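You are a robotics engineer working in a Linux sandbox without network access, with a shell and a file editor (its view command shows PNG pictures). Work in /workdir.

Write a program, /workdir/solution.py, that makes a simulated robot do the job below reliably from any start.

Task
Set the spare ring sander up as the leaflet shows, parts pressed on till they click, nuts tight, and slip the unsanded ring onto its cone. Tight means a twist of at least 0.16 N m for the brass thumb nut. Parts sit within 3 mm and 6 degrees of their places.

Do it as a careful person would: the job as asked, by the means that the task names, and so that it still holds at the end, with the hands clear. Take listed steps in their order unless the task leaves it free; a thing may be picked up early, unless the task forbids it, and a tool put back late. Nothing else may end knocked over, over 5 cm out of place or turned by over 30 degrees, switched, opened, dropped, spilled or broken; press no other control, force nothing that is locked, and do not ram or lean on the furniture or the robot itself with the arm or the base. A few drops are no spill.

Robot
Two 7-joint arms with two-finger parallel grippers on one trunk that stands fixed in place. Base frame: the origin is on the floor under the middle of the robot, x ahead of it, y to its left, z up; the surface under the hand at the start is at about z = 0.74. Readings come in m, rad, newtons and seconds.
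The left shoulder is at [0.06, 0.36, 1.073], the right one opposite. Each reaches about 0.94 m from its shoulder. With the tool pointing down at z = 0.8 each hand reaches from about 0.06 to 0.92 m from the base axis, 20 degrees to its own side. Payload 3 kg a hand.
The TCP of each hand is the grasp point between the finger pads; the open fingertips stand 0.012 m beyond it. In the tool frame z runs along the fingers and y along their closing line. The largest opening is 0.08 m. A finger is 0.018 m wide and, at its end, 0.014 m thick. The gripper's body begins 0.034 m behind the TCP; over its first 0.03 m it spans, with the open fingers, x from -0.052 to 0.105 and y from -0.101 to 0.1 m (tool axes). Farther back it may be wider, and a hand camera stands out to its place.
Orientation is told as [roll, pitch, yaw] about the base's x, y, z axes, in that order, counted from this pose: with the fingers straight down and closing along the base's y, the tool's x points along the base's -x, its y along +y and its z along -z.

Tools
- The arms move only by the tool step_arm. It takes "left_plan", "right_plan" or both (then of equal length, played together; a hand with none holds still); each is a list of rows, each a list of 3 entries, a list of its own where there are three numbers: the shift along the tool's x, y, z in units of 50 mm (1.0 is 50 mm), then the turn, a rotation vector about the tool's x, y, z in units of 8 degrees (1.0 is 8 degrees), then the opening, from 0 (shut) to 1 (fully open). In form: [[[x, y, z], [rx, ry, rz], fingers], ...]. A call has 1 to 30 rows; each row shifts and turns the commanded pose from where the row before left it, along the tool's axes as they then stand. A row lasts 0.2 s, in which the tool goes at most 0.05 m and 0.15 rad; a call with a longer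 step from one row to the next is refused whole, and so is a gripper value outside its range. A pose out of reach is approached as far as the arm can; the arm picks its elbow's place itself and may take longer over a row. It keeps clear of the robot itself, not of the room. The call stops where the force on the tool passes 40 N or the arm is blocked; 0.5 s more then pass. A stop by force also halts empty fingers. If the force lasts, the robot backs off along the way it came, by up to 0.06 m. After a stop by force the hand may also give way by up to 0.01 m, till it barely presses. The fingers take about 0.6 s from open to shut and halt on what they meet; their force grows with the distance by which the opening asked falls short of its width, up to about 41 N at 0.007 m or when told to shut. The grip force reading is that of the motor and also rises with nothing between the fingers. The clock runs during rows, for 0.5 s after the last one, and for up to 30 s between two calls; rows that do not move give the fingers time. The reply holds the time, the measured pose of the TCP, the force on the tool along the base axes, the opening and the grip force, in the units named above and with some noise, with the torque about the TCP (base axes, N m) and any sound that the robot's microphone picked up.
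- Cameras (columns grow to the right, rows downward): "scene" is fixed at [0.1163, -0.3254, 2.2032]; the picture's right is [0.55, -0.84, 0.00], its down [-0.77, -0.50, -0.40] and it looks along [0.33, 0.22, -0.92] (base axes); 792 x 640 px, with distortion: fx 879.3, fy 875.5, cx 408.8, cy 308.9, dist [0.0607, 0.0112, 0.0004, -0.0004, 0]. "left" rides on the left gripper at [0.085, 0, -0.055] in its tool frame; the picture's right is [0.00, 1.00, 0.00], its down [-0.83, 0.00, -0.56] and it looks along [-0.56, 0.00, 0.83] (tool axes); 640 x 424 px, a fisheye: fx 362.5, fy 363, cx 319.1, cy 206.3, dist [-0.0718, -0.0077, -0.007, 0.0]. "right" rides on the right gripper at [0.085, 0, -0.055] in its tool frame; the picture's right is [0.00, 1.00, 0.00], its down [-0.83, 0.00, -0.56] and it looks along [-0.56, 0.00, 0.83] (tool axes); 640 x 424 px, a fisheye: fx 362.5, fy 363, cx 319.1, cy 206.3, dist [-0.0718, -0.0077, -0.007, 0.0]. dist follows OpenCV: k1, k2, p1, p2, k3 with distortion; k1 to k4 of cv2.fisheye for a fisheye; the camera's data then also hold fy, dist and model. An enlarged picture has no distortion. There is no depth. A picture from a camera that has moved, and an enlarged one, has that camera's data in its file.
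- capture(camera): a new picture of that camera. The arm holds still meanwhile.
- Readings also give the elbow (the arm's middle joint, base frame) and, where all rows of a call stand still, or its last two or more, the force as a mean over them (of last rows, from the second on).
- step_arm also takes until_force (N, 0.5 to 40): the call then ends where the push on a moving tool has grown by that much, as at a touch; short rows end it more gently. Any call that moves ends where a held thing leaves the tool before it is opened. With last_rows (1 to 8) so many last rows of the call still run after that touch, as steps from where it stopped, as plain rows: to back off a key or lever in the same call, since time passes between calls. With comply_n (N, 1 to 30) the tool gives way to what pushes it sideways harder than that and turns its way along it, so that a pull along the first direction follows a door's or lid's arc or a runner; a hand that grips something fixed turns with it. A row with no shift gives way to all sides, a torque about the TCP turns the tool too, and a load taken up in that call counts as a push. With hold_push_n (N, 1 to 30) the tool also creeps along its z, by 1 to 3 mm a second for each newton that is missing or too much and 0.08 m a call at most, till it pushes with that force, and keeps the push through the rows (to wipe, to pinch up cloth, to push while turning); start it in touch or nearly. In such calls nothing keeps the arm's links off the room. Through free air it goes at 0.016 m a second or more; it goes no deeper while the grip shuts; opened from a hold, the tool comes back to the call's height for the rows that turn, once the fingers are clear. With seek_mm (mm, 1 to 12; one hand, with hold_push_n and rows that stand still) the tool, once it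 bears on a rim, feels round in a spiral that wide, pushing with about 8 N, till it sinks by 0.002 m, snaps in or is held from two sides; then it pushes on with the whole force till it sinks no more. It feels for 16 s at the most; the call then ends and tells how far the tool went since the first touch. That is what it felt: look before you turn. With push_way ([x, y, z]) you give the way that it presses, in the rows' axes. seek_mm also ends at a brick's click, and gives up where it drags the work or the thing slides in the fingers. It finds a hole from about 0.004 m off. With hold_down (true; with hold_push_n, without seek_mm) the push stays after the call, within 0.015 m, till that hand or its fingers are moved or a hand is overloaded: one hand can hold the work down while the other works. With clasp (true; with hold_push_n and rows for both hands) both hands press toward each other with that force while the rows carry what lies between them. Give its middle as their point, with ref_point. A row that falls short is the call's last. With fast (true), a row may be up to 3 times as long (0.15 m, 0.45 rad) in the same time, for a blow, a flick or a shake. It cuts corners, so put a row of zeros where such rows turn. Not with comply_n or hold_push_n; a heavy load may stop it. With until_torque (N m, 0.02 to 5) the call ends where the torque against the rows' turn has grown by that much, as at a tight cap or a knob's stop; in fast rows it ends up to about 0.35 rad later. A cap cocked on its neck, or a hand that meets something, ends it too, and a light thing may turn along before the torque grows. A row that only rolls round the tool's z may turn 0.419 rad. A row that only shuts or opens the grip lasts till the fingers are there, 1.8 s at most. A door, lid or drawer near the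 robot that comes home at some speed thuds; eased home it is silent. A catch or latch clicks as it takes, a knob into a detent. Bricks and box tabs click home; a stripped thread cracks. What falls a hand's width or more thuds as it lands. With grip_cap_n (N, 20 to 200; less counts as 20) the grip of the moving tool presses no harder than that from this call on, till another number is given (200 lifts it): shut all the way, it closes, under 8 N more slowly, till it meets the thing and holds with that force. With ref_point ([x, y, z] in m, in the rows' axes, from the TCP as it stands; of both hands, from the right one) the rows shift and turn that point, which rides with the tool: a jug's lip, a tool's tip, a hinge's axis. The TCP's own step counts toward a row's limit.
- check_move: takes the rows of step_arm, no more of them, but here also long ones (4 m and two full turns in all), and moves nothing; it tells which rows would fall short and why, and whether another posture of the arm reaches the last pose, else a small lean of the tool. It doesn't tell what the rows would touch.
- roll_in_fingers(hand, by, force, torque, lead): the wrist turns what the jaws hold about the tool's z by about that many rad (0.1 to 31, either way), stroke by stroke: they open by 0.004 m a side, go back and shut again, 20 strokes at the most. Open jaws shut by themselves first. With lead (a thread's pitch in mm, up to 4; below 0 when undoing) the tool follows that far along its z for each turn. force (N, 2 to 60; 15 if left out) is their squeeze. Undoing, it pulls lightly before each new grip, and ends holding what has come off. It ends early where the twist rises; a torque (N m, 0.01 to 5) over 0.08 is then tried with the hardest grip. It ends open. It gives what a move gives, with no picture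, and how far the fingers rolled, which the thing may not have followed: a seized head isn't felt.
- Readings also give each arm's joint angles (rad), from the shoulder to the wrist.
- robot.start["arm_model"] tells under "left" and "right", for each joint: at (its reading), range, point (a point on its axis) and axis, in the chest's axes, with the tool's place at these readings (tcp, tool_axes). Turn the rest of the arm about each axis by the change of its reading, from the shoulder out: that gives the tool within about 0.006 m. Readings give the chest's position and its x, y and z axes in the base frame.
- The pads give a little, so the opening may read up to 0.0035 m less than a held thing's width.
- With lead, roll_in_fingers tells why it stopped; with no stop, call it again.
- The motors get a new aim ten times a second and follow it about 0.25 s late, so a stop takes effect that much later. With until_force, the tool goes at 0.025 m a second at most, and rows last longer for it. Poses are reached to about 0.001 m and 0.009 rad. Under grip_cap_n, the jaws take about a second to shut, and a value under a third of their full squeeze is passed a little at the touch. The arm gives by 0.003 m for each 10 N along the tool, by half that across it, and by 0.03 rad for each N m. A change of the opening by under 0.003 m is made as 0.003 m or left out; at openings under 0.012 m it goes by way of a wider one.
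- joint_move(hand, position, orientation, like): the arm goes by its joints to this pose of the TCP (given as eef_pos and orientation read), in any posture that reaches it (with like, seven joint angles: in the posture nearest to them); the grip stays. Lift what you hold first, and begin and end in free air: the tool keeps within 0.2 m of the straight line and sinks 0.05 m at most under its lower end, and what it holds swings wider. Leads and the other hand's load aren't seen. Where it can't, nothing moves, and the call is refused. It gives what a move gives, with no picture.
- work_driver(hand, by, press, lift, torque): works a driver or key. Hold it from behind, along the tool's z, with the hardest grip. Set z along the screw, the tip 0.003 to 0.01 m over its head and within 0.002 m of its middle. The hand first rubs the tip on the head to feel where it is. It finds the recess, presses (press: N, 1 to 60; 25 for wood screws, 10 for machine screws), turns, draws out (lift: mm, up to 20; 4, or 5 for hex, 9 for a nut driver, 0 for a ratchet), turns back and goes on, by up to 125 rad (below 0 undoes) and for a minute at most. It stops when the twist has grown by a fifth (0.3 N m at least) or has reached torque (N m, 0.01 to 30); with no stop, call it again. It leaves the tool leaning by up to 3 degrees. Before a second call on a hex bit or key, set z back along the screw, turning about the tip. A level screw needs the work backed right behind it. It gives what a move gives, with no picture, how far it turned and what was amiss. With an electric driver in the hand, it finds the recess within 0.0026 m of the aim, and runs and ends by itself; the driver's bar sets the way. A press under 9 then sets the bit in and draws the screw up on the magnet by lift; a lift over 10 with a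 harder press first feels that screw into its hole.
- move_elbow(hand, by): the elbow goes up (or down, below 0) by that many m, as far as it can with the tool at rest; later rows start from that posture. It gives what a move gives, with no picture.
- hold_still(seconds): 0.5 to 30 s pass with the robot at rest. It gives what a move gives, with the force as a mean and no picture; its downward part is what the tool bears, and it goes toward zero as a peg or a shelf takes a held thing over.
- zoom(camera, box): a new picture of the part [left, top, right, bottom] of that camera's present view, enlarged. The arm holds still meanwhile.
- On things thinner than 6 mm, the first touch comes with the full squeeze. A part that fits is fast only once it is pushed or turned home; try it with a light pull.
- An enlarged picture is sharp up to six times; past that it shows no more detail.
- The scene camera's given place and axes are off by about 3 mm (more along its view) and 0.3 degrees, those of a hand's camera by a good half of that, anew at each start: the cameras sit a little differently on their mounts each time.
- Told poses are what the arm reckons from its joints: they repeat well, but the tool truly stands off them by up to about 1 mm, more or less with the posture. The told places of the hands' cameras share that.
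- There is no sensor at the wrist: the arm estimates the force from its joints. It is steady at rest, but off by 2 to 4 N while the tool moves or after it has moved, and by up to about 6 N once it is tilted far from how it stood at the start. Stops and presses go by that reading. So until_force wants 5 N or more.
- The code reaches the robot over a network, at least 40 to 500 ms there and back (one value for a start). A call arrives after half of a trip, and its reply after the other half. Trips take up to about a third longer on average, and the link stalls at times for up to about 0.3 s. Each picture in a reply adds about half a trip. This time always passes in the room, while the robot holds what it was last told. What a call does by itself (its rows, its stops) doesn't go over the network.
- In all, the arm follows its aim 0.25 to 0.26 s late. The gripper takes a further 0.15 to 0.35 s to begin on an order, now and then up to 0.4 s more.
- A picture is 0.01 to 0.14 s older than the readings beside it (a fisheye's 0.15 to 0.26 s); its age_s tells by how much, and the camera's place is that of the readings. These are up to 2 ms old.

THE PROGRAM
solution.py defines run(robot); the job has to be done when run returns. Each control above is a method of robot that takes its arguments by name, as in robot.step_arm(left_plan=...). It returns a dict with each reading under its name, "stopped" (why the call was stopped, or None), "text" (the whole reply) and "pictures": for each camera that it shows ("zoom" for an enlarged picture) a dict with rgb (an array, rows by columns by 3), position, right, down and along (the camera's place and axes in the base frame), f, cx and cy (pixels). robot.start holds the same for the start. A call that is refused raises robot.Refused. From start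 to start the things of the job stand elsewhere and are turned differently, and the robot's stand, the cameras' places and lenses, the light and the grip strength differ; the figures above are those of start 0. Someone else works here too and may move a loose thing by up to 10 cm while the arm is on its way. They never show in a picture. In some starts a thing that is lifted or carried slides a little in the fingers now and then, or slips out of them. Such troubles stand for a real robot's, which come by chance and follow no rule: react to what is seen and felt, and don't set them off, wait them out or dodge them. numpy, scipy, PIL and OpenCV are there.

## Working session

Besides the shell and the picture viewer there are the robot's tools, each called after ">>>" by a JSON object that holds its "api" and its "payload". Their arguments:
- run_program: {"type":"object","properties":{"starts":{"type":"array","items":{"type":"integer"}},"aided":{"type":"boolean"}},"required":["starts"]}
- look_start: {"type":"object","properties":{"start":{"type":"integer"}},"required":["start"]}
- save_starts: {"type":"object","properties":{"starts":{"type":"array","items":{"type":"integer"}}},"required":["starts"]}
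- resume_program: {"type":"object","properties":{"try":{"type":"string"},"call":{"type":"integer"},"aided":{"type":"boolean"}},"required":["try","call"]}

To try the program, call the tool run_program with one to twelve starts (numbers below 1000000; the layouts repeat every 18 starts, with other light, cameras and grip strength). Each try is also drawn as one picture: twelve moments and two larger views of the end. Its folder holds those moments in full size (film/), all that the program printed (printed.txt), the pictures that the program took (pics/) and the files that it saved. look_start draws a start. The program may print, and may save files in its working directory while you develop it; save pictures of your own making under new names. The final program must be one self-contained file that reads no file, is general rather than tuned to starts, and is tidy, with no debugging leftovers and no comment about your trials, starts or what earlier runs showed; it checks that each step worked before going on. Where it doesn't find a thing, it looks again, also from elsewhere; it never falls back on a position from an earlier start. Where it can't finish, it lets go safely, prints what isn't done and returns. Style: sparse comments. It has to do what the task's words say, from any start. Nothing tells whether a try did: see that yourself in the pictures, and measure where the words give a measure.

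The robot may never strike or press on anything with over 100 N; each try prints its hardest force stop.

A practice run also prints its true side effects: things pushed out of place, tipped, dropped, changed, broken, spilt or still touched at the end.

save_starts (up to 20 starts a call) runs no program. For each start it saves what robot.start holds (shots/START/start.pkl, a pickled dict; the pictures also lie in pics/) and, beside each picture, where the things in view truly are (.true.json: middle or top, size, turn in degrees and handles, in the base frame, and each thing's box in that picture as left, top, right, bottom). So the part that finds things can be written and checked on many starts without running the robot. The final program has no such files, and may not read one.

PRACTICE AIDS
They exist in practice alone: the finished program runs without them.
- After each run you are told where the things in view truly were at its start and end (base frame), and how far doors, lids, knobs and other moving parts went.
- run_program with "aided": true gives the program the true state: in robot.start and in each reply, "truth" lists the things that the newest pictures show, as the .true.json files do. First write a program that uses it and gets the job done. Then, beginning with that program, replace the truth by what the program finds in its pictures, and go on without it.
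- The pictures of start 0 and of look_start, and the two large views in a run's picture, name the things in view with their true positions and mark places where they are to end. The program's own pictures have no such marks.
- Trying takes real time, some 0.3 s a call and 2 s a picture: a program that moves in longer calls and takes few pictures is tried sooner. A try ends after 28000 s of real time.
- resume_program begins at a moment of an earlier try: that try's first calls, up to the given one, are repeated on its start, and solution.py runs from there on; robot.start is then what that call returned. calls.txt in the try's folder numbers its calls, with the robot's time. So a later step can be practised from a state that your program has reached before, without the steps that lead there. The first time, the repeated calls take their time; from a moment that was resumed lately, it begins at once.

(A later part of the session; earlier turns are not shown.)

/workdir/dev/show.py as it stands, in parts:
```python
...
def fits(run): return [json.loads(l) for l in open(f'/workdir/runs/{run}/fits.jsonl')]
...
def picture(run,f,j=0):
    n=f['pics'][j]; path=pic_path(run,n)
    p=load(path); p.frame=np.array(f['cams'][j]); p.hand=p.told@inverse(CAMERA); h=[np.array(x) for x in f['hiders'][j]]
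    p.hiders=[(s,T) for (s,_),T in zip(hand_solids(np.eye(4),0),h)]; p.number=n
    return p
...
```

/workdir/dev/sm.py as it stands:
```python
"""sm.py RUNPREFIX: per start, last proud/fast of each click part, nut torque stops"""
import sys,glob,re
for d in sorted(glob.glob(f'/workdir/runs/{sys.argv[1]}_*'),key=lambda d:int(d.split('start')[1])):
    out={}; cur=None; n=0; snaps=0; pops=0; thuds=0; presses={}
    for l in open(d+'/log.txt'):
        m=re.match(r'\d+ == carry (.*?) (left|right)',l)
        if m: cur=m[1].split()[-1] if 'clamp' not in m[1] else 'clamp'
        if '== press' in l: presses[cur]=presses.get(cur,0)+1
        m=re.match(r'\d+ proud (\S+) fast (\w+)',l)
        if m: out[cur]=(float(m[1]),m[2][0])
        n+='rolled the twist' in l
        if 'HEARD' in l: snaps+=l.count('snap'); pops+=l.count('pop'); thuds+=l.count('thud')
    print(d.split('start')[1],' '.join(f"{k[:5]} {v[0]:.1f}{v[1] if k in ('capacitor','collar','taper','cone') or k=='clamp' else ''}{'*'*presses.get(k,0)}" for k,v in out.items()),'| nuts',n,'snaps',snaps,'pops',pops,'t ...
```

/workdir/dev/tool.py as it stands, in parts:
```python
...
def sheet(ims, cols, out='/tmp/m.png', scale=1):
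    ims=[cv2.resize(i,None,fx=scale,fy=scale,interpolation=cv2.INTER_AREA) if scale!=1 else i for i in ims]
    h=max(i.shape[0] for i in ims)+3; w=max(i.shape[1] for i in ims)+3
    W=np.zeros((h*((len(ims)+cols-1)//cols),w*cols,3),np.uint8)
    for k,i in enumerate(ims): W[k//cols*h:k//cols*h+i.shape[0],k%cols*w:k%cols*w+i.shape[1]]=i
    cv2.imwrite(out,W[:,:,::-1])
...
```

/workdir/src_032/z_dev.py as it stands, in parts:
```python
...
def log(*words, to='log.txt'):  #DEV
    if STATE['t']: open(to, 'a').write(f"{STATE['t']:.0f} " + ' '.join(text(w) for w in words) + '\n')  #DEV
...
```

```bash
cd /workdir; python dev/sm.py 032 | cut -c1-200; grep -n "carry capacitor cover" runs/032_start88/log.txt | head -8 | cut -c1-140; awk '$1>=150 && $1<=620' runs/032_start88/log.txt | grep -v "fit capacitor cover \[[0-9]* [0-9]*\]" | cut -c1-175 | head -120
```

```text
78 capac -0.9T cover -0.3 nut -7.1 flang 0.1 drum 0.3 wheel 0.2 colla -0.2T pan 0.6 taper 0.7T cone 0.6T* clamp 0.5T ring -0.0 | nuts 2 snaps 5 pops 0 thuds 0
79 capac -0.8T cover 0.2 nut -7.2 flang 0.4 drum 0.2 wheel 0.2 colla -0.2T pan -0.8 taper 1.1T cone 0.7T* clamp 0.4T ring -0.1 | nuts 2 snaps 5 pops 0 thuds 0
80 capac -0.5T cover 0.7 nut -7.3 flang 0.2 drum 0.7 wheel 0.5 colla -0.2T pan -0.2 taper 1.9T cone 0.5T* clamp 1.2T ring 0.5 | nuts 2 snaps 5 pops 0 thuds 0
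81 capac -0.2T cover 0.3 nut -7.6 flang 0.2 drum 0.4 wheel 0.7 colla 0.3T pan -0.5 taper 0.7T cone 1.1T* clamp 1.2T ring -0.0 | nuts 2 snaps 5 pops 0 thuds 0
82 capac -1.5T* cover 0.1 nut -8.2 flang 0.3 drum 0.9 wheel 0.1 colla 0.2T pan -0.1 taper 1.4T cone 0.8T* clamp 0.8T ring -0.0 | nuts 2 snaps 5 pops 0 thuds 0
83 capac 0.5T cover 0.3 nut -7.4 flang 0.2 drum 0.0 wheel 0.2 colla -0.2T pan -0.2 taper 1.4T cone 0.1T* clamp 1.0T* ring -0.4 | nuts 2 snaps 5 pops 0 thuds 0
84 capac 0.3T cover 0.4 nut -7.6 flang 0.2 drum 0.1 wheel 0.5 colla -0.3T pan 0.4 taper 1.4T cone 0.1T* clamp 0.8T ring -0.2 | nuts 2 snaps 5 pops 0 thuds 0
85 capac -0.6T cover -0.1 nut -7.0 flang -0.2 drum 0.6 wheel 0.2 colla -0.0T pan -0.6 taper 1.7T cone 0.4T* clamp 1.3T* ring -0.4 | nuts 2 snaps 5 pops 0 thuds 0
86 capac -2.0T cover 0.0 nut -6.9 flang -0.3 drum 0.2 wheel 0.1 colla 0.3T pan 0.8 taper 2.0T cone 1.4T* clamp 1.4T ring 0.2 | nuts 2 snaps 5 pops 0 thuds 0
87 capac -0.4T cover -0.1 nut -7.4 flang 0.2 drum 0.4 wheel 0.0 colla -0.5T pan 0.1 taper 0.8T cone 0.3T* clamp 0.1T ring -0.4 | nuts 2 snaps 5 pops 0 thuds 0
88 capac -0.5T | nuts 0 snaps 1 pops 0 thuds 3
89 capac -1.2T* cover -1.8 nut -6.6 flang 0.2 drum 0.2 wheel 0.4 colla -0.2T pan -0.6 taper 0.6T cone 0.1T* clamp 0.0T ring -0.3 | nuts 2 snaps 5 pops 0 thuds 0
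201:548 == carry capacitor cover left 46/0 > -90/-0 True 0.00
458:1082 == carry capacitor cover left 7/-25 > -90/-25 True 3.13
526:1237 == carry capacitor cover right 180/-10 > 90/-10 True 0.59
590:1456 == carry capacitor cover right 30/20 > 90/20 True 0.37
644:1648 == carry capacitor cover right 120/20 > 90/20 True 1.07
696:1827 == carry capacitor cover right 0/20 > -90/20 True 1.24
749:2022 == carry capacitor cover right 60/20 > 90/20 True 1.77
802:2196 == carry capacitor cover right 150/-15 > 90/-15 True 0.90
182 off [-1.68 0.50 0.59] 0.27
187 off [1.24 -0.94 0.67] 0.46
215 off [-0.85 -0.00 2.00] 0.22
242 fit capacitor cover [76] share 0.27 moved [0.00 0.01 0.02] [0.04 -0.03 -0.00 0.00 0.00 0.00] at [281.3 -535.3 754.4] -0.48
242 fit capacitor cover [78] share 0.28 moved [0.01 0.01 0.00] [-0.02 0.06 0.00 0.00 0.00 -0.00] at [281.3 -535.3 754.4] -0.52
242 identify [313.4 -552.3 772.2] share 0.27 [281.3 -535.4 764.1] up [-1.00 -0.02 0.06]
260 fit capacitor cover [82] share 0.27 moved [0.09 0.02 0.10] [0.09 -0.04 -0.01 -0.00 0.00 -0.00] at [1011.3 446.7 760.5] -0.06
260 fit capacitor cover [84] share 0.27 moved [0.03 -0.01 -0.01] [0.09 -0.12 -0.01 -0.00 0.00 -0.00] at [1011.2 446.6 760.4] -0.19
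260 identify [991.4 470.7 772.2] share 0.27 [1011.2 446.6 760.4] up [-0.00 -0.00 -1.00]
290 fit capacitor cover [87] share 0.78 moved [-0.04 -0.01 0.02] [0.03 0.00 0.00 0.00 0.00 0.00] at [896.0 495.6 766.1] -78.0
290 fit capacitor cover [90] share 0.23 moved [0.02 -0.06 -0.05] [-0.03 0.04 0.10 0.00 -0.00 0.00] at [896.0 495.6 766.0] -77.9
290 identify [877.4 470.7 768.9] share 0.51 [896.0 495.6 768.4] up [0.96 0.05 0.26]
301 off [-0.50 -1.59 -0.91] 0.34
316 fit capacitor cover [94] share 0.33 moved [0.02 -0.07 0.00] [-0.17 0.01 -0.11 0.00 0.00 0.00] at [903.4 -665.6 757.7] -65.4
316 fit capacitor cover [96] share 0.73 moved [-0.03 0.01 0.00] [-0.00 -0.05 0.01 0.00 0.00 0.00] at [903.4 -665.5 757.7] -65.4
316 identify [910.4 -669.3 772.2] share 0.53 [903.4 -665.5 764.4] up [0.99 0.02 -0.16]
316 == find thumb nut
341 off [1.94 -0.15 0.26] 0.53
344 fit thumb nut [100 102] share 0.74 moved [1.29 -0.88 -0.48] [-6.12 -8.82 -0.57 0.01 -0.00 -0.00] at [612.3 407.0 748.0] -51.5
344 fit thumb nut [100 102] share 0.79 moved [-0.55 0.34 1.08] [1.56 -0.12 0.10 -0.00 -0.00 0.00] at [612.2 406.5 748.5] 0.10
344 fit thumb nut [100 102] share 0.76 moved [-1.06 -0.19 -0.00] [-2.47 10.8 0.39 -0.01 0.00 0.00] at [612.6 406.9 748.4] -154.1
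344 fit thumb nut [100 102] share 0.61 moved [-0.46 -0.82 0.11] [-10.5 3.66 0.02 -0.00 -0.00 -0.00] at [613.2 408.8 748.9] -109.5
344 fit thumb nut [100 102] share 0.63 moved [-0.31 -1.33 -0.17] [-11.6 3.05 2.81 -0.00 -0.01 -0.00] at [611.6 408.3 748.7] -80.6
344 fit thumb nut [100 102] share 0.64 moved [0.45 -0.48 2.83] [0.97 0.66 0.67 0.00 -0.00 -0.00] at [612.4 406.6 753.7] -1.52
344 fit thumb nut [100 102] share 0.55 moved [-0.83 0.22 -0.61] [-0.11 2.67 0.68 0.00 0.00 0.00] at [611.1 407.3 749.4] 20.7
344 fit thumb nut [100 102] share 0.63 moved [-0.50 -0.54 1.83] [-7.51 6.59 0.21 -0.00 -0.00 0.00] at [612.3 406.5 753.6] 4.02
344 fit thumb nut [100 102] share 0.76 moved [0.17 0.35 0.47] [0.00 0.00 0.01 0.00 0.00 0.00] at [612.4 406.9 747.9] 0.11
344 fit thumb nut [100] share 0.91 moved [-0.02 -0.52 0.04] [0.15 0.01 0.00 -0.00 0.00 -0.00] at [612.4 406.4 748.0] 0.11
344 fit thumb nut [102] share 0.86 moved [-0.02 -0.01 0.06] [-0.02 0.17 -0.00 0.00 0.00 -0.00] at [612.4 406.9 748.0] 0.11
344 identify [613.4 407.7 750.7] share 0.89 [612.4 406.9 747.9] up [0.00 0.00 1.00]
344 == find thumb nut
363 fit thumb nut [104 106] share 0.86 moved [0.42 0.19 0.19] [3.37 0.83 0.00 0.00 0.00 0.00] at [635.1 55.0 747.6] 0.00
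363 fit thumb nut [104 106] share 0.85 moved [0.48 -1.45 -0.89] [-10.5 3.68 0.32 0.00 0.00 -0.00] at [635.1 55.1 747.6] -102.7
363 fit thumb nut [104 106] share 0.84 moved [-1.00 -0.66 -1.12] [-3.11 11.7 0.75 0.00 0.00 -0.00] at [635.4 55.0 747.3] -153.8
363 fit thumb nut [104 106] share 0.65 moved [-0.48 -0.45 -1.94] [-7.23 8.79 0.27 0.00 0.00 0.00] at [636.7 56.1 746.9] -136.8
363 fit thumb nut [104 106] share 0.75 moved [0.20 -2.11 -1.27] [-15.5 6.22 0.37 0.01 0.00 -0.00] at [635.7 56.1 747.6] -109.9
363 fit thumb nut [104 106] share 0.57 moved [0.09 -0.10 1.41] [2.81 4.21 0.67 0.00 0.00 -0.00] at [635.6 54.7 751.4] 4.27
363 fit thumb nut [104 106] share 0.66 moved [0.50 -0.18 -1.40] [-2.97 -11.3 -0.60 0.00 0.00 0.00] at [635.1 54.6 753.8] 4.60
363 fit thumb nut [104 106] share 0.64 moved [0.53 -0.18 -0.73] [2.33 0.13 0.03 -0.00 -0.00 -0.00] at [635.2 54.6 753.6] -3.66
363 fit thumb nut [104 106] share 0.81 moved [0.10 0.18 0.14] [0.00 0.00 0.01 -0.00 0.00 -0.00] at [635.2 55.2 747.6] 0.01
363 fit thumb nut [104] share 0.93 moved [-0.02 -0.62 0.04] [-0.06 0.13 0.00 0.00 0.00 -0.00] at [635.1 54.5 747.6] 0.01
363 fit thumb nut [106] share 0.90 moved [-0.01 0.03 0.01] [0.09 -0.01 0.00 -0.00 0.00 -0.00] at [635.1 55.2 747.6] 0.01
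363 identify [634.4 53.7 750.7] share 0.92 [635.2 55.2 747.6] up [-0.00 0.00 1.00]
372 label [0 0 0.51 0.22]
372 == carry capacitor left 30/45 > -150/-35 False 2.11
381 fit capacitor [110] share 0.97 moved [0.56 -0.45 -0.02] [0.00 0.00 -0.24 -0.00 -0.00 -0.00] at [498.3 363.5 752.4] 23.0
384 approach left 0.02 side [-0.35 -0.30 0.01] of 10 F [1.90 -1.30 1.60] False
387 gripped 40.0 for 40.0
395 fit capacitor [117] share 0.96 moved [-0.07 -0.30 -1.19] [-0.14 -0.90 -0.65 0.00 0.00 0.00] at [455.9 390.3 818.2] -149.0
399 approach left 0.13 side [0.08 -0.36 -0.00] of 10 F [1.60 -1.50 0.50] False
402 approach left 0.93 side [0.38 -0.16 0.00] of 6 F [-0.40 -1.30 3.90] False
405 == carry capacitor left -60/25 > 90/25 True 1.79
419 off [-2.30 -0.58 1.27] 0.30
421 fit TOP [124 126] share 0.63 moved [0.46 -1.07 1.39] [0.00 0.00 0.05 0.00 0.01 -0.00] at [736.9 -50.4 740.8] 0.16
428 fit capacitor [128] share 0.89 moved [2.38 2.45 -0.03] [0.00 0.00 -0.81 -0.00 -0.00 0.00] at [458.3 392.5 755.4] -150.8
431 approach left 0.40 side [0.13 0.01 0.00] of 10 F [1.40 -0.60 2.00] False
434 gripped 25.9 for 26.0
444 fit capacitor [136] share 0.96 moved [-1.20 0.32 -0.05] [0.19 -0.09 0.07 -0.00 -0.00 -0.00] at [737.2 -49.7 938.2] -0.02
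449 approach left 3.19 side [-0.01 0.02 -0.00] of 8 F [0.00 0.10 6.40] False
449 fit capacitor [139] share 0.96 moved [-0.18 -0.22 -0.29] [0.03 0.04 0.00 -0.00 0.00 -0.00] at [737.0 -50.1 923.5] 0.28
455 STOPPED stopped in row 3 (left hand): it sank and bears again, or is held from two sides; the commanded pose is now the measured one
455 felt 3.33 [0.18 -0.17 3.19]
456 approach left 4.83 side [0.00 0.00 0.00] of 10 F [1.60 -1.10 -0.10] True
458 approach left 4.83 side [-0.10 0.00 0.00] of 10 F [-0.70 0.00 7.30] False
458 fit capacitor [143] share 0.95 moved [-0.24 -0.20 -0.34] [-0.01 -0.04 -0.19 -0.00 0.00 -0.00] at [736.9 -50.3 922.4] 0.60
458 in 3.31 clicks 0
461 push 7 F [-1.40 0.70 4.30] went [0.00 0.00 0.00] aim [-0.14 0.13 -8.09]
462 push 11 F [0.00 -0.80 8.00] went [-0.10 0.00 -0.50] aim [-0.60 0.41 -10.8]
464 push 15 F [-1.30 -0.20 12.1] went [0.10 -0.30 -1.00] aim [-1.15 0.54 -13.5]
466 push 19 F [-1.40 1.10 15.0] went [0.00 -0.40 -1.60] aim [-1.81 0.78 -16.2]
468 HEARD [heard: snap]
468 push 23 F [-2.00 -0.90 17.4] went [0.10 -0.20 -4.70] aim [-2.48 1.28 -16.8]
474 fit capacitor [152] share 0.98 moved [-0.13 0.15 -0.52] [-0.36 0.06 0.11 -0.00 0.00 -0.00] at [737.0 -50.7 918.3] 0.64
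474 proud -0.52 fast True
474 == rake capacitor cover left 90/35
489 fit steel taper [154] share 0.62 moved [0.48 -0.92 -0.01] [0.00 0.00 0.01 0.00 0.00 -0.00] at [562.0 -128.0 759.0] 0.09
493 approach left 0.27 side [0.06 -0.20 0.00] of 10 F [1.00 -1.30 1.10] False
496 gripped 22.1 for 23.0
498 fit steel taper [160] share 0.73 moved [-0.28 -0.02 0.10] [0.07 0.53 -0.06 0.00 -0.00 0.00] at [562.0 -127.9 818.9] 69.5
498 stroke 26/-43/-8 [128.1 405.1] [-69.3 -39.9]
509 approach left -0.25 side [0.02 0.03 -0.01] of 5 F [1.00 0.00 1.10] False
516 == find capacitor cover
525 fit capacitor cover [168] share 0.90 moved [0.02 -0.00 0.12] [-0.10 -0.25 0.14 0.00 -0.00 -0.00] at [815.4 306.1 761.2] -43.8
525 fit capacitor cover [170] share 0.90 moved [0.03 0.09 -0.04] [-0.30 0.39 0.00 0.00 -0.00 -0.00] at [815.4 306.2 761.0] -43.9
525 identify [817.4 302.7 768.9] share 0.90 [815.4 306.1 761.1] up [0.00 -0.00 1.00]
525 fit steel taper [171] share 0.69 moved [-0.78 0.03 0.20] [-0.02 -2.92 -0.03 0.00 -0.00 -0.00] at [729.3 255.1 808.3] 47.5
538 fit steel taper [173] share 0.67 moved [-0.31 0.05 0.39] [-0.04 -4.67 -0.05 -0.00 0.00 -0.00] at [561.3 -126.8 814.5] 66.8
542 approach left -0.23 side [-0.16 0.26 0.01] of 10 F [0.40 -1.40 -1.30] False
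545 approach left 0.07 side [-0.36 0.27 0.00] of 6 F [2.40 0.80 1.40] False
548 == carry capacitor cover left 46/0 > -90/-0 True 0.00
559 fit TOP [180 182] share 0.64 moved [0.78 0.14 0.61] [0.00 0.00 -0.09 0.00 0.00 0.00] at [737.2 -49.2 740.1] 0.01
566 fit capacitor cover [184] share 0.86 moved [0.10 0.24 0.08] [0.00 0.00 0.03 0.01 -0.00 -0.00] at [815.5 306.3 761.1] -43.9
570 approach left -0.14 side [-0.18 -0.14 0.00] of 10 F [1.90 -0.70 0.80] False
573 gripped 47.0 for 46.8
577 HEARD [heard: thud]
577 STOPPED stopped in row 8 (left hand): the held thing left the tool; the commanded pose is now the measured one
577 TROUBLE capacitor cover it slipped out of the fingers
577 == find capacitor cover
586 fit capacitor cover [194] share 0.31 moved [0.05 -0.03 -0.06] [-0.05 -0.09 -0.03 -0.00 -0.00 -0.00] at [811.7 306.1 762.7] 0.07
586 fit capacitor cover [196] share 0.10 moved [-0.01 -0.01 -0.05] [0.02 0.00 -0.10 -0.00 -0.00 -0.00] at [811.6 306.1 762.7] -0.04
586 identify [811.3 286.1 990.8] share 0.20 [811.6 306.2 762.8] up [1.00 0.00 0.00]
604 fit capacitor cover [198] share 0.32 moved [0.10 0.06 0.11] [-0.18 0.04 0.06 0.00 0.00 0.00] at [905.1 504.9 759.5] 90.1
604 fit capacitor cover [200] share 0.35 moved [-0.06 -0.12 -0.10] [0.07 0.06 -0.07 0.00 0.00 0.00] at [904.9 504.7 759.3] 89.9
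604 identify [934.4 470.7 772.2] share 0.34 [905.0 504.8 759.5] up [0.00 0.00 1.00]
```

View /workdir/runs/032_start88/film.png

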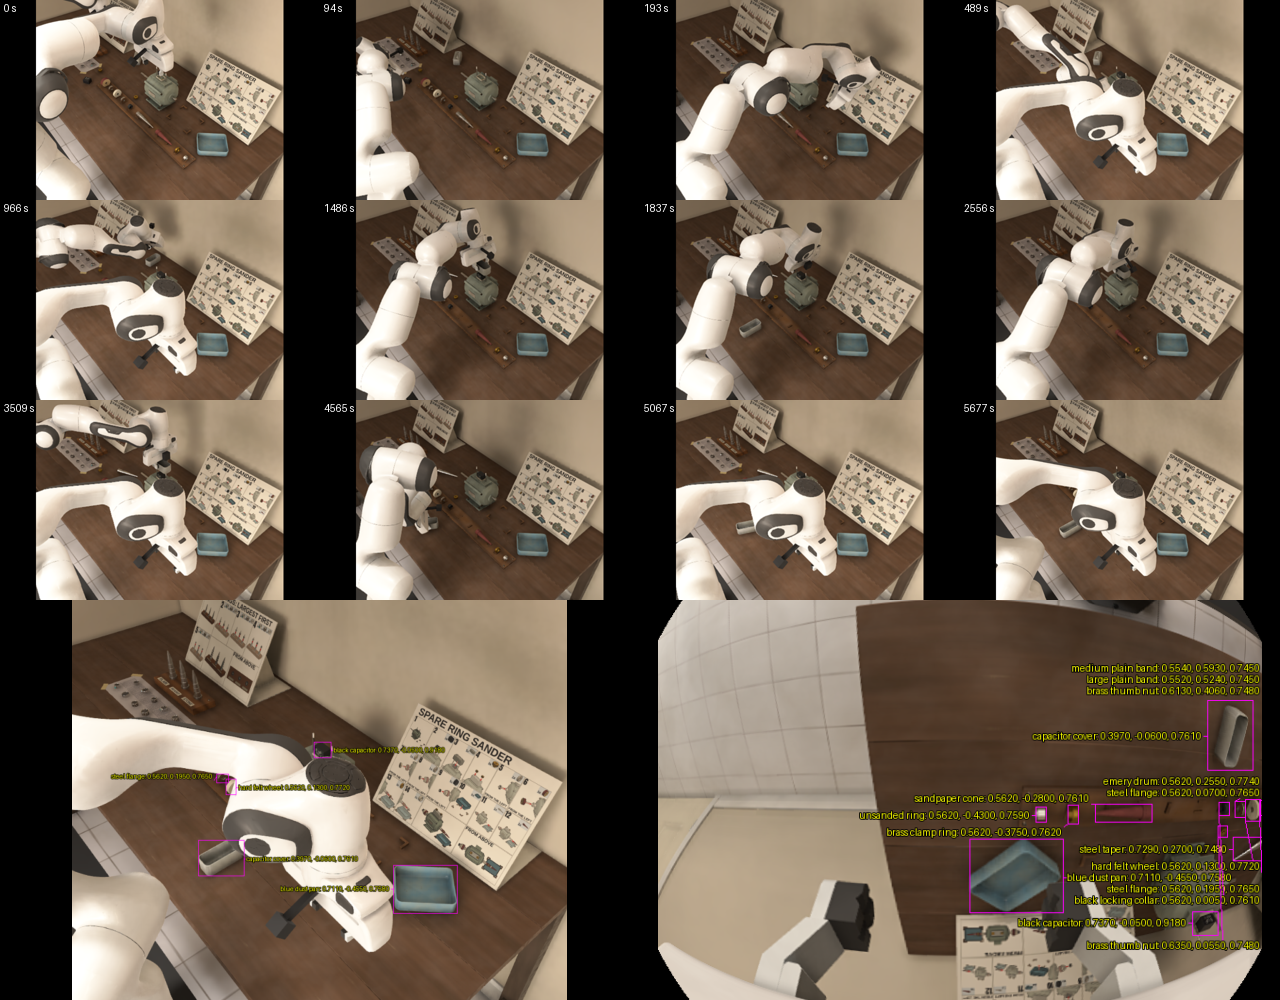

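```bash
cd /workdir; grep -E "identify|==|TROUBLE" runs/032_start88/log.txt | cut -c1-130 | awk '$1<=1700' | grep -v "thumb nut"; echo; awk '$1>=1000 && $1<=1240' runs/032_start88/log.txt | grep "fit capacitor cover" | cut -c1-60 | head -50
```

```text
55 == find dust pan
82 identify [697.4 -444.3 764.7] share 0.98 [711.0 -454.5 756.8] up [0.00 0.00 1.00]
82 == find capacitor
98 identify [496.4 362.7 761.9] share 0.96 [497.7 363.9 752.4] up [1.00 -0.00 -0.00]
98 == find capacitor cover
121 identify [862.4 350.7 768.9] share 0.56 [864.5 355.8 763.1] up [-1.00 0.00 0.00]
135 identify [574.4 470.7 772.2] share 0.45 [580.5 484.0 762.8] up [1.00 -0.00 -0.00]
242 identify [313.4 -552.3 772.2] share 0.27 [281.3 -535.4 764.1] up [-1.00 -0.02 0.06]
260 identify [991.4 470.7 772.2] share 0.27 [1011.2 446.6 760.4] up [-0.00 -0.00 -1.00]
290 identify [877.4 470.7 768.9] share 0.51 [896.0 495.6 768.4] up [0.96 0.05 0.26]
316 identify [910.4 -669.3 772.2] share 0.53 [903.4 -665.5 764.4] up [0.99 0.02 -0.16]
344 identify [613.4 407.7 750.7] share 0.89 [612.4 406.9 747.9] up [0.00 0.00 1.00]
363 identify [634.4 53.7 750.7] share 0.92 [635.2 55.2 747.6] up [-0.00 0.00 1.00]
372 == carry capacitor left 30/45 > -150/-35 False 2.11
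405 == carry capacitor left -60/25 > 90/25 True 1.79
474 == rake capacitor cover left 90/35
516 == find capacitor cover
525 identify [817.4 302.7 768.9] share 0.90 [815.4 306.1 761.1] up [0.00 -0.00 1.00]
548 == carry capacitor cover left 46/0 > -90/-0 True 0.00
577 TROUBLE capacitor cover it slipped out of the fingers
577 == find capacitor cover
586 identify [811.3 286.1 990.8] share 0.20 [811.6 306.2 762.8] up [1.00 0.00 0.00]
604 identify [934.4 470.7 772.2] share 0.34 [905.0 504.8 759.5] up [0.00 0.00 1.00]
621 identify [604.4 458.7 772.2] share 0.38 [587.4 483.3 760.6] up [0.00 0.00 1.00]
634 identify [568.4 167.7 772.2] share 0.44 [582.4 174.3 762.9] up [1.00 0.00 0.00]
652 identify [574.4 71.7 768.9] share 0.44 [580.4 89.6 763.0] up [-1.00 0.00 0.00]
670 identify [577.4 461.7 772.2] share 0.35 [569.1 478.3 765.5] up [-0.99 -0.02 0.14]
759 identify [922.4 146.7 768.9] share 0.79 [947.8 148.1 766.6] up [0.01 -0.00 1.00]
759 == rake capacitor cover left 90/35
809 == find capacitor cover
818 identify [931.4 226.4 766.6] share 0.78 [946.3 210.9 760.1] up [-0.00 0.00 -1.00]
842 == find capacitor cover
850 identify [881.5 257.9 760.1] share 0.43 [899.3 241.5 762.9] up [-1.00 -0.00 0.00]
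863 identify [415.4 113.7 772.2] share 0.30 [431.8 82.2 770.1] up [1.00 0.00 -0.10]
882 identify [589.4 470.7 772.2] share 0.38 [575.5 436.6 763.6] up [1.00 0.00 0.09]
903 identify [919.4 236.7 768.9] share 0.82 [941.4 237.3 760.3] up [-0.00 0.00 -1.00]
932 == find capacitor cover
940 identify [873.9 280.3 760.3] share 0.53 [910.8 265.7 761.0] up [0.00 -0.00 -1.00]
955 identify [412.4 140.7 772.2] share 0.53 [428.3 130.8 764.9] up [1.00 0.00 0.06]
974 identify [625.4 470.7 768.9] share 0.31 [616.8 497.8 762.9] up [1.00 0.00 -0.00]
992 identify [943.4 470.7 772.2] share 0.48 [912.0 473.3 763.1] up [-1.00 -0.02 -0.04]
1009 identify [598.4 464.7 768.9] share 0.29 [583.4 483.4 760.2] up [0.00 -0.00 1.00]
1030 identify [562.4 470.7 768.9] share 0.47 [587.0 476.7 765.9] up [-0.98 -0.00 0.22]
1050 identify [940.4 254.7 772.2] share 0.80 [930.9 267.5 765.9] up [0.02 0.00 1.00]
1082 == carry capacitor cover left 7/-25 > -90/-25 True 3.13
1220 TROUBLE capacitor cover it does not go on
1237 == carry capacitor cover right 180/-10 > 90/-10 True 0.59
1438 TROUBLE capacitor cover it does not go on
1456 == carry capacitor cover right 30/20 > 90/20 True 0.37
1633 TROUBLE capacitor cover it does not go on
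1648 == carry capacitor cover right 120/20 > 90/20 True 1.07

1009 fit capacitor cover [322 324] share 0.23 moved [-3.51 -
1009 fit capacitor cover [322 324] share 0.20 moved [-0.54 2
1009 fit capacitor cover [322 324] share 0.26 moved [1.97 -4
1009 fit capacitor cover [322 324] share 0.17 moved [2.74 -1
1009 fit capacitor cover [322 324] share 0.22 moved [0.66 -2
1009 fit capacitor cover [322 324] share 0.38 moved [-4.72 6
1009 fit capacitor cover [322 324] share 0.19 moved [1.86 -2
1009 fit capacitor cover [322 324] share 0.34 moved [0.20 -4
1009 fit capacitor cover [322 324] share 0.27 moved [3.65 -6
1009 fit capacitor cover [322] share 0.42 moved [-0.06 -0.00
1009 fit capacitor cover [324] share 0.15 moved [0.09 0.07 -
1030 fit capacitor cover [330 332] share 0.47 moved [3.86 -4
1030 fit capacitor cover [330 332] share 0.43 moved [0.24 -0
1030 fit capacitor cover [330 332] share 0.34 moved [-1.05 -
1030 fit capacitor cover [330 332] share 0.20 moved [-0.86 1
1030 fit capacitor cover [330 332] share 0.30 moved [2.56 2.
1030 fit capacitor cover [330 332] share 0.34 moved [-0.96 1
1030 fit capacitor cover [330 332] share 0.40 moved [1.31 1.
1030 fit capacitor cover [330 332] share 0.24 moved [-8.69 -
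1030 fit capacitor cover [330] share 0.38 moved [-0.01 0.02 
1030 fit capacitor cover [332] share 0.57 moved [0.04 0.01 0
1050 fit capacitor cover [336 338] share 0.71 moved [-1.47 0
1050 fit capacitor cover [336 338] share 0.59 moved [-1.20 -
1050 fit capacitor cover [336 338] share 0.72 moved [-1.46 -
1050 fit capacitor cover [336 338] share 0.55 moved [0.38 -2
1050 fit capacitor cover [336 338] share 0.52 moved [1.03 -9
1050 fit capacitor cover [336 338] share 0.80 moved [-0.92 0
1050 fit capacitor cover [336 338] share 0.58 moved [-3.40 5
1050 fit capacitor cover [336 338] share 0.80 moved [-3.58 0
1050 fit capacitor cover [336] share 0.84 moved [0.02 -0.05 
1050 fit capacitor cover [338] share 0.76 moved [-0.10 0.10 
1090 fit capacitor cover [348] share 0.65 moved [-0.61 -0.42
1104 fit capacitor cover [355] share 0.59 moved [0.86 0.05 3
1104 fit capacitor cover [355] share 0.64 moved [1.98 0.03 3
1112 fit capacitor cover [360] share 0.60 moved [0.53 0.05 -
1112 fit capacitor cover [360] share 0.63 moved [4.81 0.09 6
1121 fit capacitor cover [364] share 0.66 moved [0.69 0.03 -
1121 fit capacitor cover [364] share 0.67 moved [1.89 0.19 -
1142 fit capacitor cover [368] share 0.66 moved [1.68 0.18 -
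1142 fit capacitor cover [368] share 0.66 moved [1.85 0.17 -
1147 fit capacitor cover [371] share 0.66 moved [0.89 0.14 -
1152 fit capacitor cover [374] share 0.63 moved [-0.69 0.16 
1152 fit capacitor cover [374] share 0.63 moved [-0.75 0.15 
1164 fit capacitor cover [379] share 0.49 moved [0.45 0.04 -
1164 fit capacitor cover [379] share 0.57 moved [-1.73 0.19 
1187 fit capacitor cover [384] share 0.60 moved [0.45 0.25 0
1187 fit capacitor cover [384] share 0.61 moved [0.47 0.26 0
1190 fit capacitor cover [386] share 0.60 moved [0.40 -0.04 
1190 fit capacitor cover [386] share 0.60 moved [0.42 -0.04 
1197 fit capacitor cover [390] share 0.57 moved [0.50 0.22 -
```

```bash
cd /workdir/dev; export OMP_NUM_THREADS=1 OPENBLAS_NUM_THREADS=1; awk '$1==121 || $1==1050 || $1==903 || $1==850 || $1==940' ../runs/032_start88/log.txt | grep fit | cut -c1-190 | sed 's/capacitor cover//; s/moved.*at/at/'; python - <<'E'
from show import *
run='032_start88'; F=fits(run)
L=[l for l in open(f'../runs/{run}/log.txt') if ' fit capacitor cover' in l]
ims=[]
for t in (121,1050,850):
    pics=json.loads([l for l in L if l.startswith(f'{t} ')][0].split('cover ')[1].split(' share')[0].replace(' ',','))
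    f=[f for f in F if f['pics']==pics][0]
    for j in range(2): ims.append(cv2.resize(picture(run,f,j).rgb.astype(np.uint8),(420,420),interpolation=cv2.INTER_AREA))
sheet([ims[k] for k in (0,2,4,1,3,5)],3)
E
```

```text
121 fit  [43 45] share 0.48 at [866.7 352.6 756.8] 2.31
121 fit  [43 45] share 0.48 at [866.7 352.6 756.8] 2.30
121 fit  [43 45] share 0.41 at [865.6 353.9 764.7] 98.6
121 fit  [43 45] share 0.56 at [866.0 355.5 760.7] 102.9
121 fit  [43 45] share 0.38 at [866.2 352.9 753.8] 103.1
121 fit  [43 45] share 0.23 at [860.9 359.4 760.6] -45.2
121 fit  [43 45] share 0.30 at [857.5 356.1 759.0] -29.9
121 fit  [43 45] share 0.33 at [864.7 356.4 759.7] -52.5
121 fit  [43 45] share 0.42 at [864.5 355.8 763.1] 100.8
121 fit  [43] share 0.58 at [864.7 356.1 763.1] 101.0
121 fit  [45] share 0.54 at [865.8 354.4 763.0] 101.5
850 fit  [274 276] share 0.37 at [914.4 239.1 761.4] -0.40
850 fit  [274 276] share 0.38 at [913.4 239.2 761.5] 0.18
850 fit  [274 276] share 0.41 at [899.4 238.3 758.8] 68.1
850 fit  [274 276] share 0.40 at [898.7 240.4 764.0] 73.2
850 fit  [274 276] share 0.45 at [899.0 241.1 760.1] 69.0
850 fit  [274 276] share 0.42 at [899.1 241.4 762.3] 66.7
850 fit  [274 276] share 0.43 at [898.6 238.6 763.0] 90.2
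850 fit  [274 276] share 0.43 at [899.4 238.3 760.9] -89.1
850 fit  [274 276] share 0.39 at [899.3 241.5 762.9] 68.4
850 fit  [274] share 0.41 at [898.9 241.7 762.9] 68.0
850 fit  [276] share 0.45 at [899.5 241.6 762.9] 67.6
903 fit  [291 293] share 0.80 at [941.4 237.6 760.4] -1.04
903 fit  [291 293] share 0.80 at [941.3 237.6 760.4] 1.35
903 fit  [291 293] share 0.60 at [942.6 236.6 762.0] 68.0
903 fit  [291 293] share 0.60 at [940.9 239.0 766.1] 65.3
903 fit  [291 293] share 0.61 at [942.2 239.8 763.3] 68.2
903 fit  [291 293] share 0.60 at [941.7 234.3 760.9] -74.3
903 fit  [291 293] share 0.72 at [941.5 237.4 764.5] 87.7
903 fit  [291 293] share 0.72 at [941.5 237.4 764.5] 87.7
903 fit  [291 293] share 0.71 at [941.4 237.3 760.3] 0.00
903 fit  [291] share 0.89 at [941.3 237.6 760.2] 1.33
903 fit  [293] share 0.75 at [941.4 237.2 760.1] 0.59
903 fit steel taper [294] share 0.73 at [898.9 326.6 811.4] -80.3
940 fit  [302 304] share 0.51 at [909.2 266.0 762.1] 0.61
940 fit  [302 304] share 0.47 at [897.9 264.4 761.7] -0.51
940 fit  [302 304] share 0.48 at [898.1 267.5 766.8] -65.4
940 fit  [302 304] share 0.48 at [897.3 265.9 765.0] -65.6
940 fit  [302 304] share 0.48 at [897.4 265.9 764.7] 76.1
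940 fit  [302 304] share 0.27 at [897.6 268.8 764.0] 69.6
940 fit  [302 304] share 0.47 at [899.7 263.0 763.3] 98.1
940 fit  [302 304] share 0.44 at [898.9 263.0 763.6] 97.6
940 fit  [302 304] share 0.47 at [910.8 265.7 761.0] 0.00
940 fit  [302] share 0.56 at [910.6 265.9 760.8] 0.04
940 fit  [304] share 0.50 at [910.8 265.5 760.9] -0.38
1050 fit  [336 338] share 0.71 at [930.3 267.7 761.7] 0.34
1050 fit  [336 338] share 0.59 at [930.6 267.0 758.9] -63.9
1050 fit  [336 338] share 0.72 at [930.3 267.7 761.7] -1.50
1050 fit  [336 338] share 0.55 at [932.2 267.1 758.8] 75.8
1050 fit  [336 338] share 0.52 at [930.1 268.9 766.4] -64.2
1050 fit  [336 338] share 0.80 at [930.9 267.5 765.9] 97.2
1050 fit  [336 338] share 0.58 at [931.1 270.3 763.8] -63.5
1050 fit  [336 338] share 0.80 at [930.9 267.5 765.9] -82.8
1050 fit  [336] share 0.84 at [930.9 267.5 765.9] -82.7
1050 fit  [338] share 0.76 at [930.8 267.6 766.4] -82.8
1050 fit steel taper [339] share 0.57 at [859.7 291.5 816.6] -92.2
1050 fit steel taper [339] share 0.67 at [860.2 289.8 806.3] -87.8
```

View /tmp/m.png

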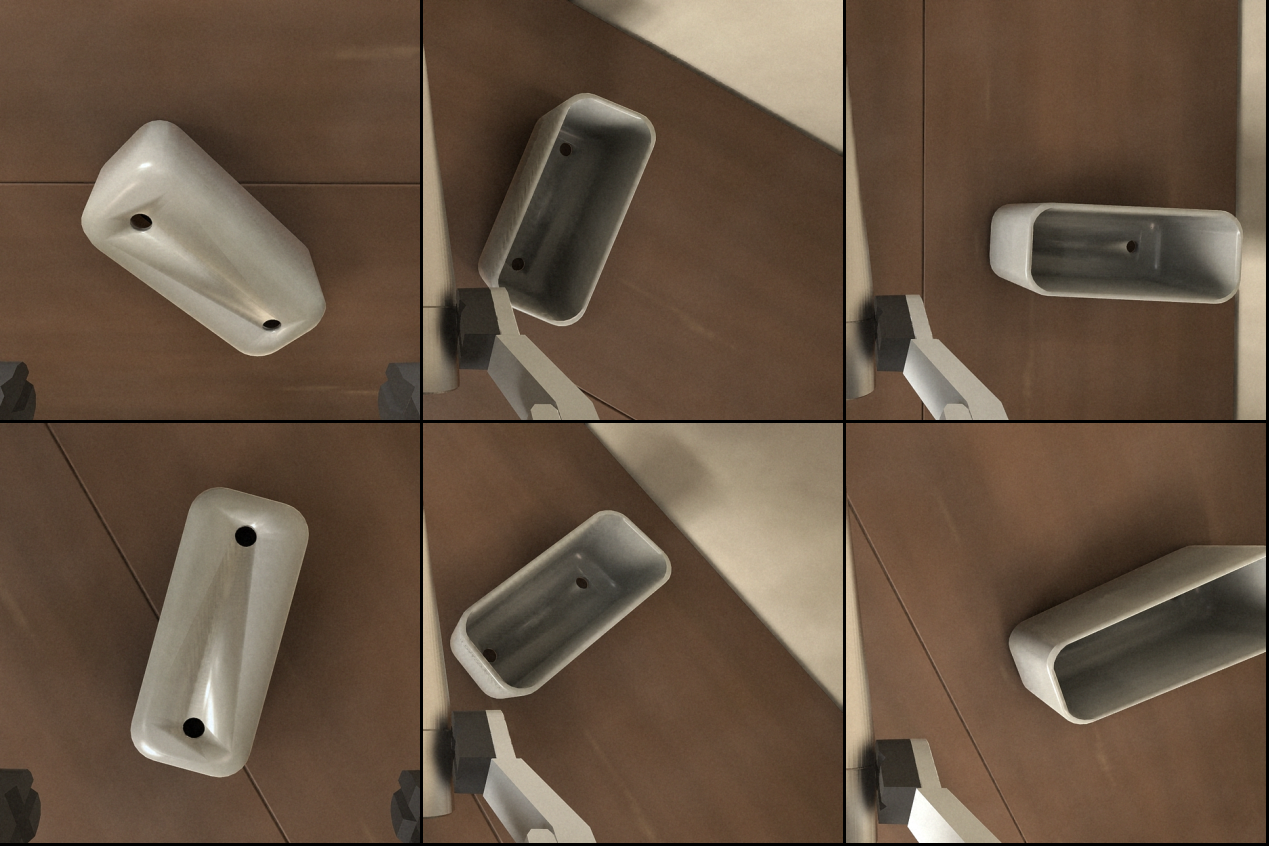

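```bash
cd /workdir/dev; export OMP_NUM_THREADS=1 OPENBLAS_NUM_THREADS=1; cat t11.py | head -50; echo ------; cat t59.py; echo -----; cat x5.py; grep -h "TROUBLE" ../runs/0{16,19,26,29,32}_*/log.txt | grep slipped | cut -d' ' -f3-4 | sort | uniq -c
```

```text
from tool import *
import sol
NAMES={'black capacitor':CAPACITOR,'capacitor cover':COVER,'brass thumb nut':NUT,'blue dust pan':PAN}
class FA(Arm):
    def __init__(s,side): s.side=side; s.name='LR'[side<0]; s.aim=pose((.33,.56*side,1.12),DOWN); s.load=None; s.gap=s.opening=.08; s.shoulder=SHOULDER*(1,side,1)
    pose=property(lambda s:s.aim,lambda s,v:setattr(s,'aim',v))
def alltruth(n):
    out=[]
    for cam in ('scene','left','right'):
        for t in json.load(open(f'/workdir/shots/{n}/pics/000_{cam}.true.json'))['things']:
            if not any(t['name']==o['name'] and length(np.subtract(t['centre'],o['centre']))<.005 for o in out): out.append(t)
    if n==2: out.append(dict(name='black capacitor',centre=[.879,.148,.753],yaw=YAW2))
    if n==17: out.append(dict(name='brass thumb nut',centre=[.804,.103,.748],yaw=0))
    return out
YAW2=175.4
LEAF={0:(.11,-.3),1:(.11,-.26),2:(.115,-.25),3:(.085,-.33),4:(.087,-.363),5:(.085,-.26),6:(.1,-.37),7:(.1,-.37),8:(.11,-.28),9:(.066,-.374),10:(.09,-.25),11:(.07,-.33),12:(.1,-.35),13:(.09,-.33),14:(.085,-.376),15:(.09,-.27),16:(.1,-.33),17:(.08,-.38)}
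def world(n):
    b=Bench(); b.motor=Fof(n); b.leaflets=[b.motor@pose((*LEAF[n],0))]; ts=alltruth(n)
    for p in b.parts:
        if p.seat.pocket is not None: p.frame=b.motor@p.seat.pocket
        else:
            t=next((t for t in ts if NAMES.get(t['name']) is p.kind),None)
            if t is None: continue
            ts.remove(t); R=turn(Z*(t['yaw']+90)*DEG)
            if p.kind is CAPACITOR: R=turn(Z*(t['yaw']-90)*DEG)@turn(Y*np.pi/2)
            p.frame=pose(t['centre'],R)
    return b
def desc(h):
    lean=swing(-Z,h[:3,2]); yaw=turn_of(turn(-lean)@h[:3,:3]@DOWN)[2]
    t=h[:3,:3].T@lean
    return f'{yaw/DEG:.0f}/{t[1]/DEG:.0f}'+(f'/{t[0]/DEG:.0f}' if abs(t[0])>.02 else '')
def rake(b,arms,p,noise=0):
    taper=b.parts[10]; m=rake_grip(b,arms,taper,p)
    if not m: raise Trouble('no rake')
    a=m.arm; s=f' RAKE {a.name}{desc(m.source[0])}'; home=taper.frame
    a.gap=a.opening=m.width+SPARE; b.route(a,m.source[-1]); a.pose=m.source[-1]; a.load=taper; a.grip=m.grip; a.width=a.opening=m.width; taper.frame=None
    for k in range(6):
        g,st=rake_stroke(b,a,a.grip,p)
        if not g: s+=' stuck'; break
        st=(*st[1:],st[0]); b.route(a,st[0]); a.pose=shifted(st[2],(st[0]-st[1])[:3,3])
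        p.frame=pose(p.frame[:3,3]+st[3]+noise*RANDOM.normal(size=3)*(.006,.006,0),turn(Z*noise*RANDOM.normal()*.3)@p.frame[:3,:3])
        s+=f' {desc(st[1])}s{np.arccos(-(st[1]@inverse(a.grip))[2,2])/DEG:.0f}c{b.clearance(a,np.array(st[:3]),.023,b.solids(p)).min()*1000:.0f}@{np.round((p.frame-b.motor)[:2,3]*1000)}'
        pts=p.frame[:3,3]+np.vstack(circle((0,0,0),.06)); c,h=b.viewpoint(a,pts,but=p,span=.3); b.route(a,h); a.pose=h; s+=f'v{c:.1f}'
        if plan(b,arms,p): break
    put=Choices(b,a,taper,home@TAPER.twins,held=True); m=pair_up(put,put); b.route(a,m.target[-1]); a.pose=m.target[-1]; a.load=None; taper.frame=home
    return s
if __name__=='__main__':
  for n in map(int,sys.argv[1:]):
    b=world(n); arms=[FA(1),FA(-1)]; out=[]; T0=time.time()
    for p in b.parts:
------
from t11 import *
import t11
from multiprocessing import Pool
def case(k):
    rng=np.random.default_rng(k); n=k%18; b=world(n); i=[0,0,1,2,3,0,2][k%7]
    for j,p in enumerate(b.parts[:i]): p.frame=b.motor@p.seat.frame; p.placed=True
    p=b.parts[i]; home=p.frame[:3,3] if p.frame is not None else b.motor[:3,3]+(0,.3,0); p.frame=None
    for _ in range(500):
        pl=home+(b.motor[:3,3]-home)*rng.random()+rng.normal(size=3)*.04; pl[2]=b.level
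        r=rng.integers(len(p.kind.rests)); f=p.kind.standing(turn(Z*rng.uniform(0,6.28))@p.kind.rests[r],pl)
        if b.room(apply(f,p.kind.points)+Z*.003,0,b.solids())>.001: break
    p.frame=f; return b,p,f'{k}:L{n} {p.kind.name.split()[-1][:5]} r{r} {np.round((f-b.motor)[:2,3]*1000)}'
def one(k):
    b,p,s=case(k); arms=[FA(1),FA(-1)]; t0=time.time(); ok=0
    try:
        for _ in range(8):
            m=plan(b,arms,p)
            if not m: s+=' rake'+str(t11.rake(b,arms,p,0).count('@')); continue
            a=m.arm; arms.sort(key=lambda x:x is not a); s+=' c'
            a.gap=a.opening=m.width+SPARE; b.route(a,m.source[-1]); a.pose=m.source[-1]; a.load=p; a.grip=m.grip; a.opening=m.width; p.frame=None
            b.route(a,shifted(m.target[0],p.seat.way*(p.seat.depth+.014)+p.seat.aside) if m.seated else m.target[-1])
            a.load=None; a.pose=m.target[-1]; p.frame=m.frame if m.seated else p.kind.lying(m.frame,b.level)
            if m.seated: ok=1; break
        else: s+=' ENDLESS'
    except Trouble as e: s+=f' TROUBLE {e}'
    s=f'{ok} {s} [{time.time()-t0:.0f}s]'; open('/tmp/t59.txt','a').write(s+'\n'); return s
if __name__=='__main__':
    open('/tmp/t59.txt','w')
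    with Pool(2) as p: p.map(one,[int(a) for a in sys.argv[1:]] or range(140),1)
-----


def upset(job, part, spot_no):
    bench, kind = job.bench, part.kind
    for angle in (45, 97, 160):
        for _ in range(3):
            takes = [Choices(bench, arm, part, part.frame @ kind.twins) for arm in job.arms]
            spots = bench.free_spots(part, [part.frame[:3, 3], bench.motor[:3, 3]]); move = None
            for place in spots[spot_no:] + spots[:spot_no]:
                frames, costs = kind.set_down(turn(Y * angle * DEG), place)
                keep = costs == 0; frames, costs = frames[keep], costs[keep]
                if move := best_of(takes, [Choices(bench, t.arm, part, frames, extra=costs[:, None] + np.where(t.best < np.inf, 0, np.inf)) for t in takes]): break
            if not move: log('NO UPSET'); return
            log('== upset', angle, np.arccos(move.frame[2, 2]) / DEG)
            if job.take(part, move):
                job.set_down(move.arm, move); break
    log('UPSET DONE', part.frame[2, :3])
    part.hint, part.frame = part.frame[:3, 3], None
def run(robot):
    job = Job(robot); job.survey()
    for lost in sorted(job.bench.parts, key=lambda each: each.kind is not PAN):
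        if lost.frame is None: job.find(lost)
    for k, part in enumerate(job.bench.parts[2:4]):
        try: upset(job, part, k)
        except Trouble as e: log('TROUBLE upset', e)
        job.mount(part)
    job.finish()
    print([p.done for p in job.bench.parts[:4]])
      5 capacitor cover
     10 capacitor it
      8 thumb nut
```

```bash
cd /workdir/dev; export OMP_NUM_THREADS=1 OPENBLAS_NUM_THREADS=1; time timeout 550 python t59.py $(seq 2 7 280); sort -t' ' -k4,4 /tmp/t59.txt | cut -c1-110
```

```text
0 212:L14 cover r0 [115. -24.] rake1 TROUBLE no rake [63s]
0 247:L13 cover r0 [196. 100.] rake1 TROUBLE no rake [24s]
1 107:L17 cover r0 [-29. 184.] rake1 c [8s]
1 114:L6 cover r0 [ 34. 233.] c [1s]
1 135:L9 cover r0 [ 42. 181.] rake1 c [15s]
1 142:L16 cover r0 [ 37. 384.] c [0s]
1 163:L1 cover r0 [ 94. 107.] rake2 c c [23s]
1 16:L16 cover r0 [ 82. 216.] c [1s]
1 170:L8 cover r0 [ 63. 238.] c [1s]
1 198:L0 cover r0 [ 56. 157.] rake1 c [17s]
1 205:L7 cover r0 [ 75. 114.] rake1 c [16s]
1 233:L17 cover r0 [ 34. 364.] c [0s]
1 2:L2 cover r0 [-294.  139.] c [0s]
1 30:L12 cover r0 [-73. 199.] rake1 c [12s]
1 65:L11 cover r0 [ 67. 364.] c [1s]
1 72:L0 cover r0 [ 56. 143.] rake1 c [14s]
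1 79:L7 cover r0 [ 21. 193.] rake1 c [29s]
1 86:L14 cover r0 [186. 111.] rake2 c [13s]
0 128:L2 cover r1 [-361.  178.] TROUBLE no rake [7s]
0 184:L4 cover r1 [ 67. 356.] rake2 TROUBLE no rake [27s]
0 51:L15 cover r1 [ 15. 145.] rake3 TROUBLE no rake [38s]
0 9:L9 cover r1 [ 54. 489.] rake2 TROUBLE no rake [24s]
0 121:L13 cover r2 [ 51. 213.] rake2 TROUBLE no rake [40s]
0 149:L5 cover r2 [ 45. 223.] rake1 TROUBLE no rake [25s]
0 177:L15 cover r2 [-42. 126.] TROUBLE there is no free way for the hand [13s]
0 191:L11 cover r2 [ 48. 236.] rake3 TROUBLE no rake [37s]
0 226:L10 cover r2 [ 29. 233.] rake1 TROUBLE no rake [24s]
0 23:L5 cover r2 [ 67. 253.] rake1 TROUBLE no rake [25s]
0 240:L6 cover r2 [-48. 209.] rake1 TROUBLE no rake [28s]
0 44:L8 cover r2 [ 26. 212.] rake2 TROUBLE no rake [36s]
0 58:L4 cover r2 [ 20. 164.] rake2 TROUBLE no rake [22s]
0 100:L10 cover r3 [  8. 351.] rake1 TROUBLE no rake [24s]
0 156:L12 cover r3 [-23. 132.] rake3 TROUBLE no rake [38s]
0 219:L3 cover r3 [-72. 167.] rake3 TROUBLE no rake [30s]
0 254:L2 cover r3 [-292.  172.] rake1 TROUBLE no rake [24s]
0 261:L9 cover r3 [ 93. 277.] rake1 TROUBLE no rake [23s]
0 268:L16 cover r3 [ 93. 206.] rake2 TROUBLE no rake [35s]
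0 275:L5 cover r3 [ 44. 178.] rake2 TROUBLE no rake [35s]
0 37:L1 cover r3 [94. 89.] rake6 TROUBLE no rake [46s]
0 93:L3 cover r3 [-73. 354.] rake1 TROUBLE no rake [44s]
real	7m24.714s
user	14m36.443s
sys	0m2.421s
```

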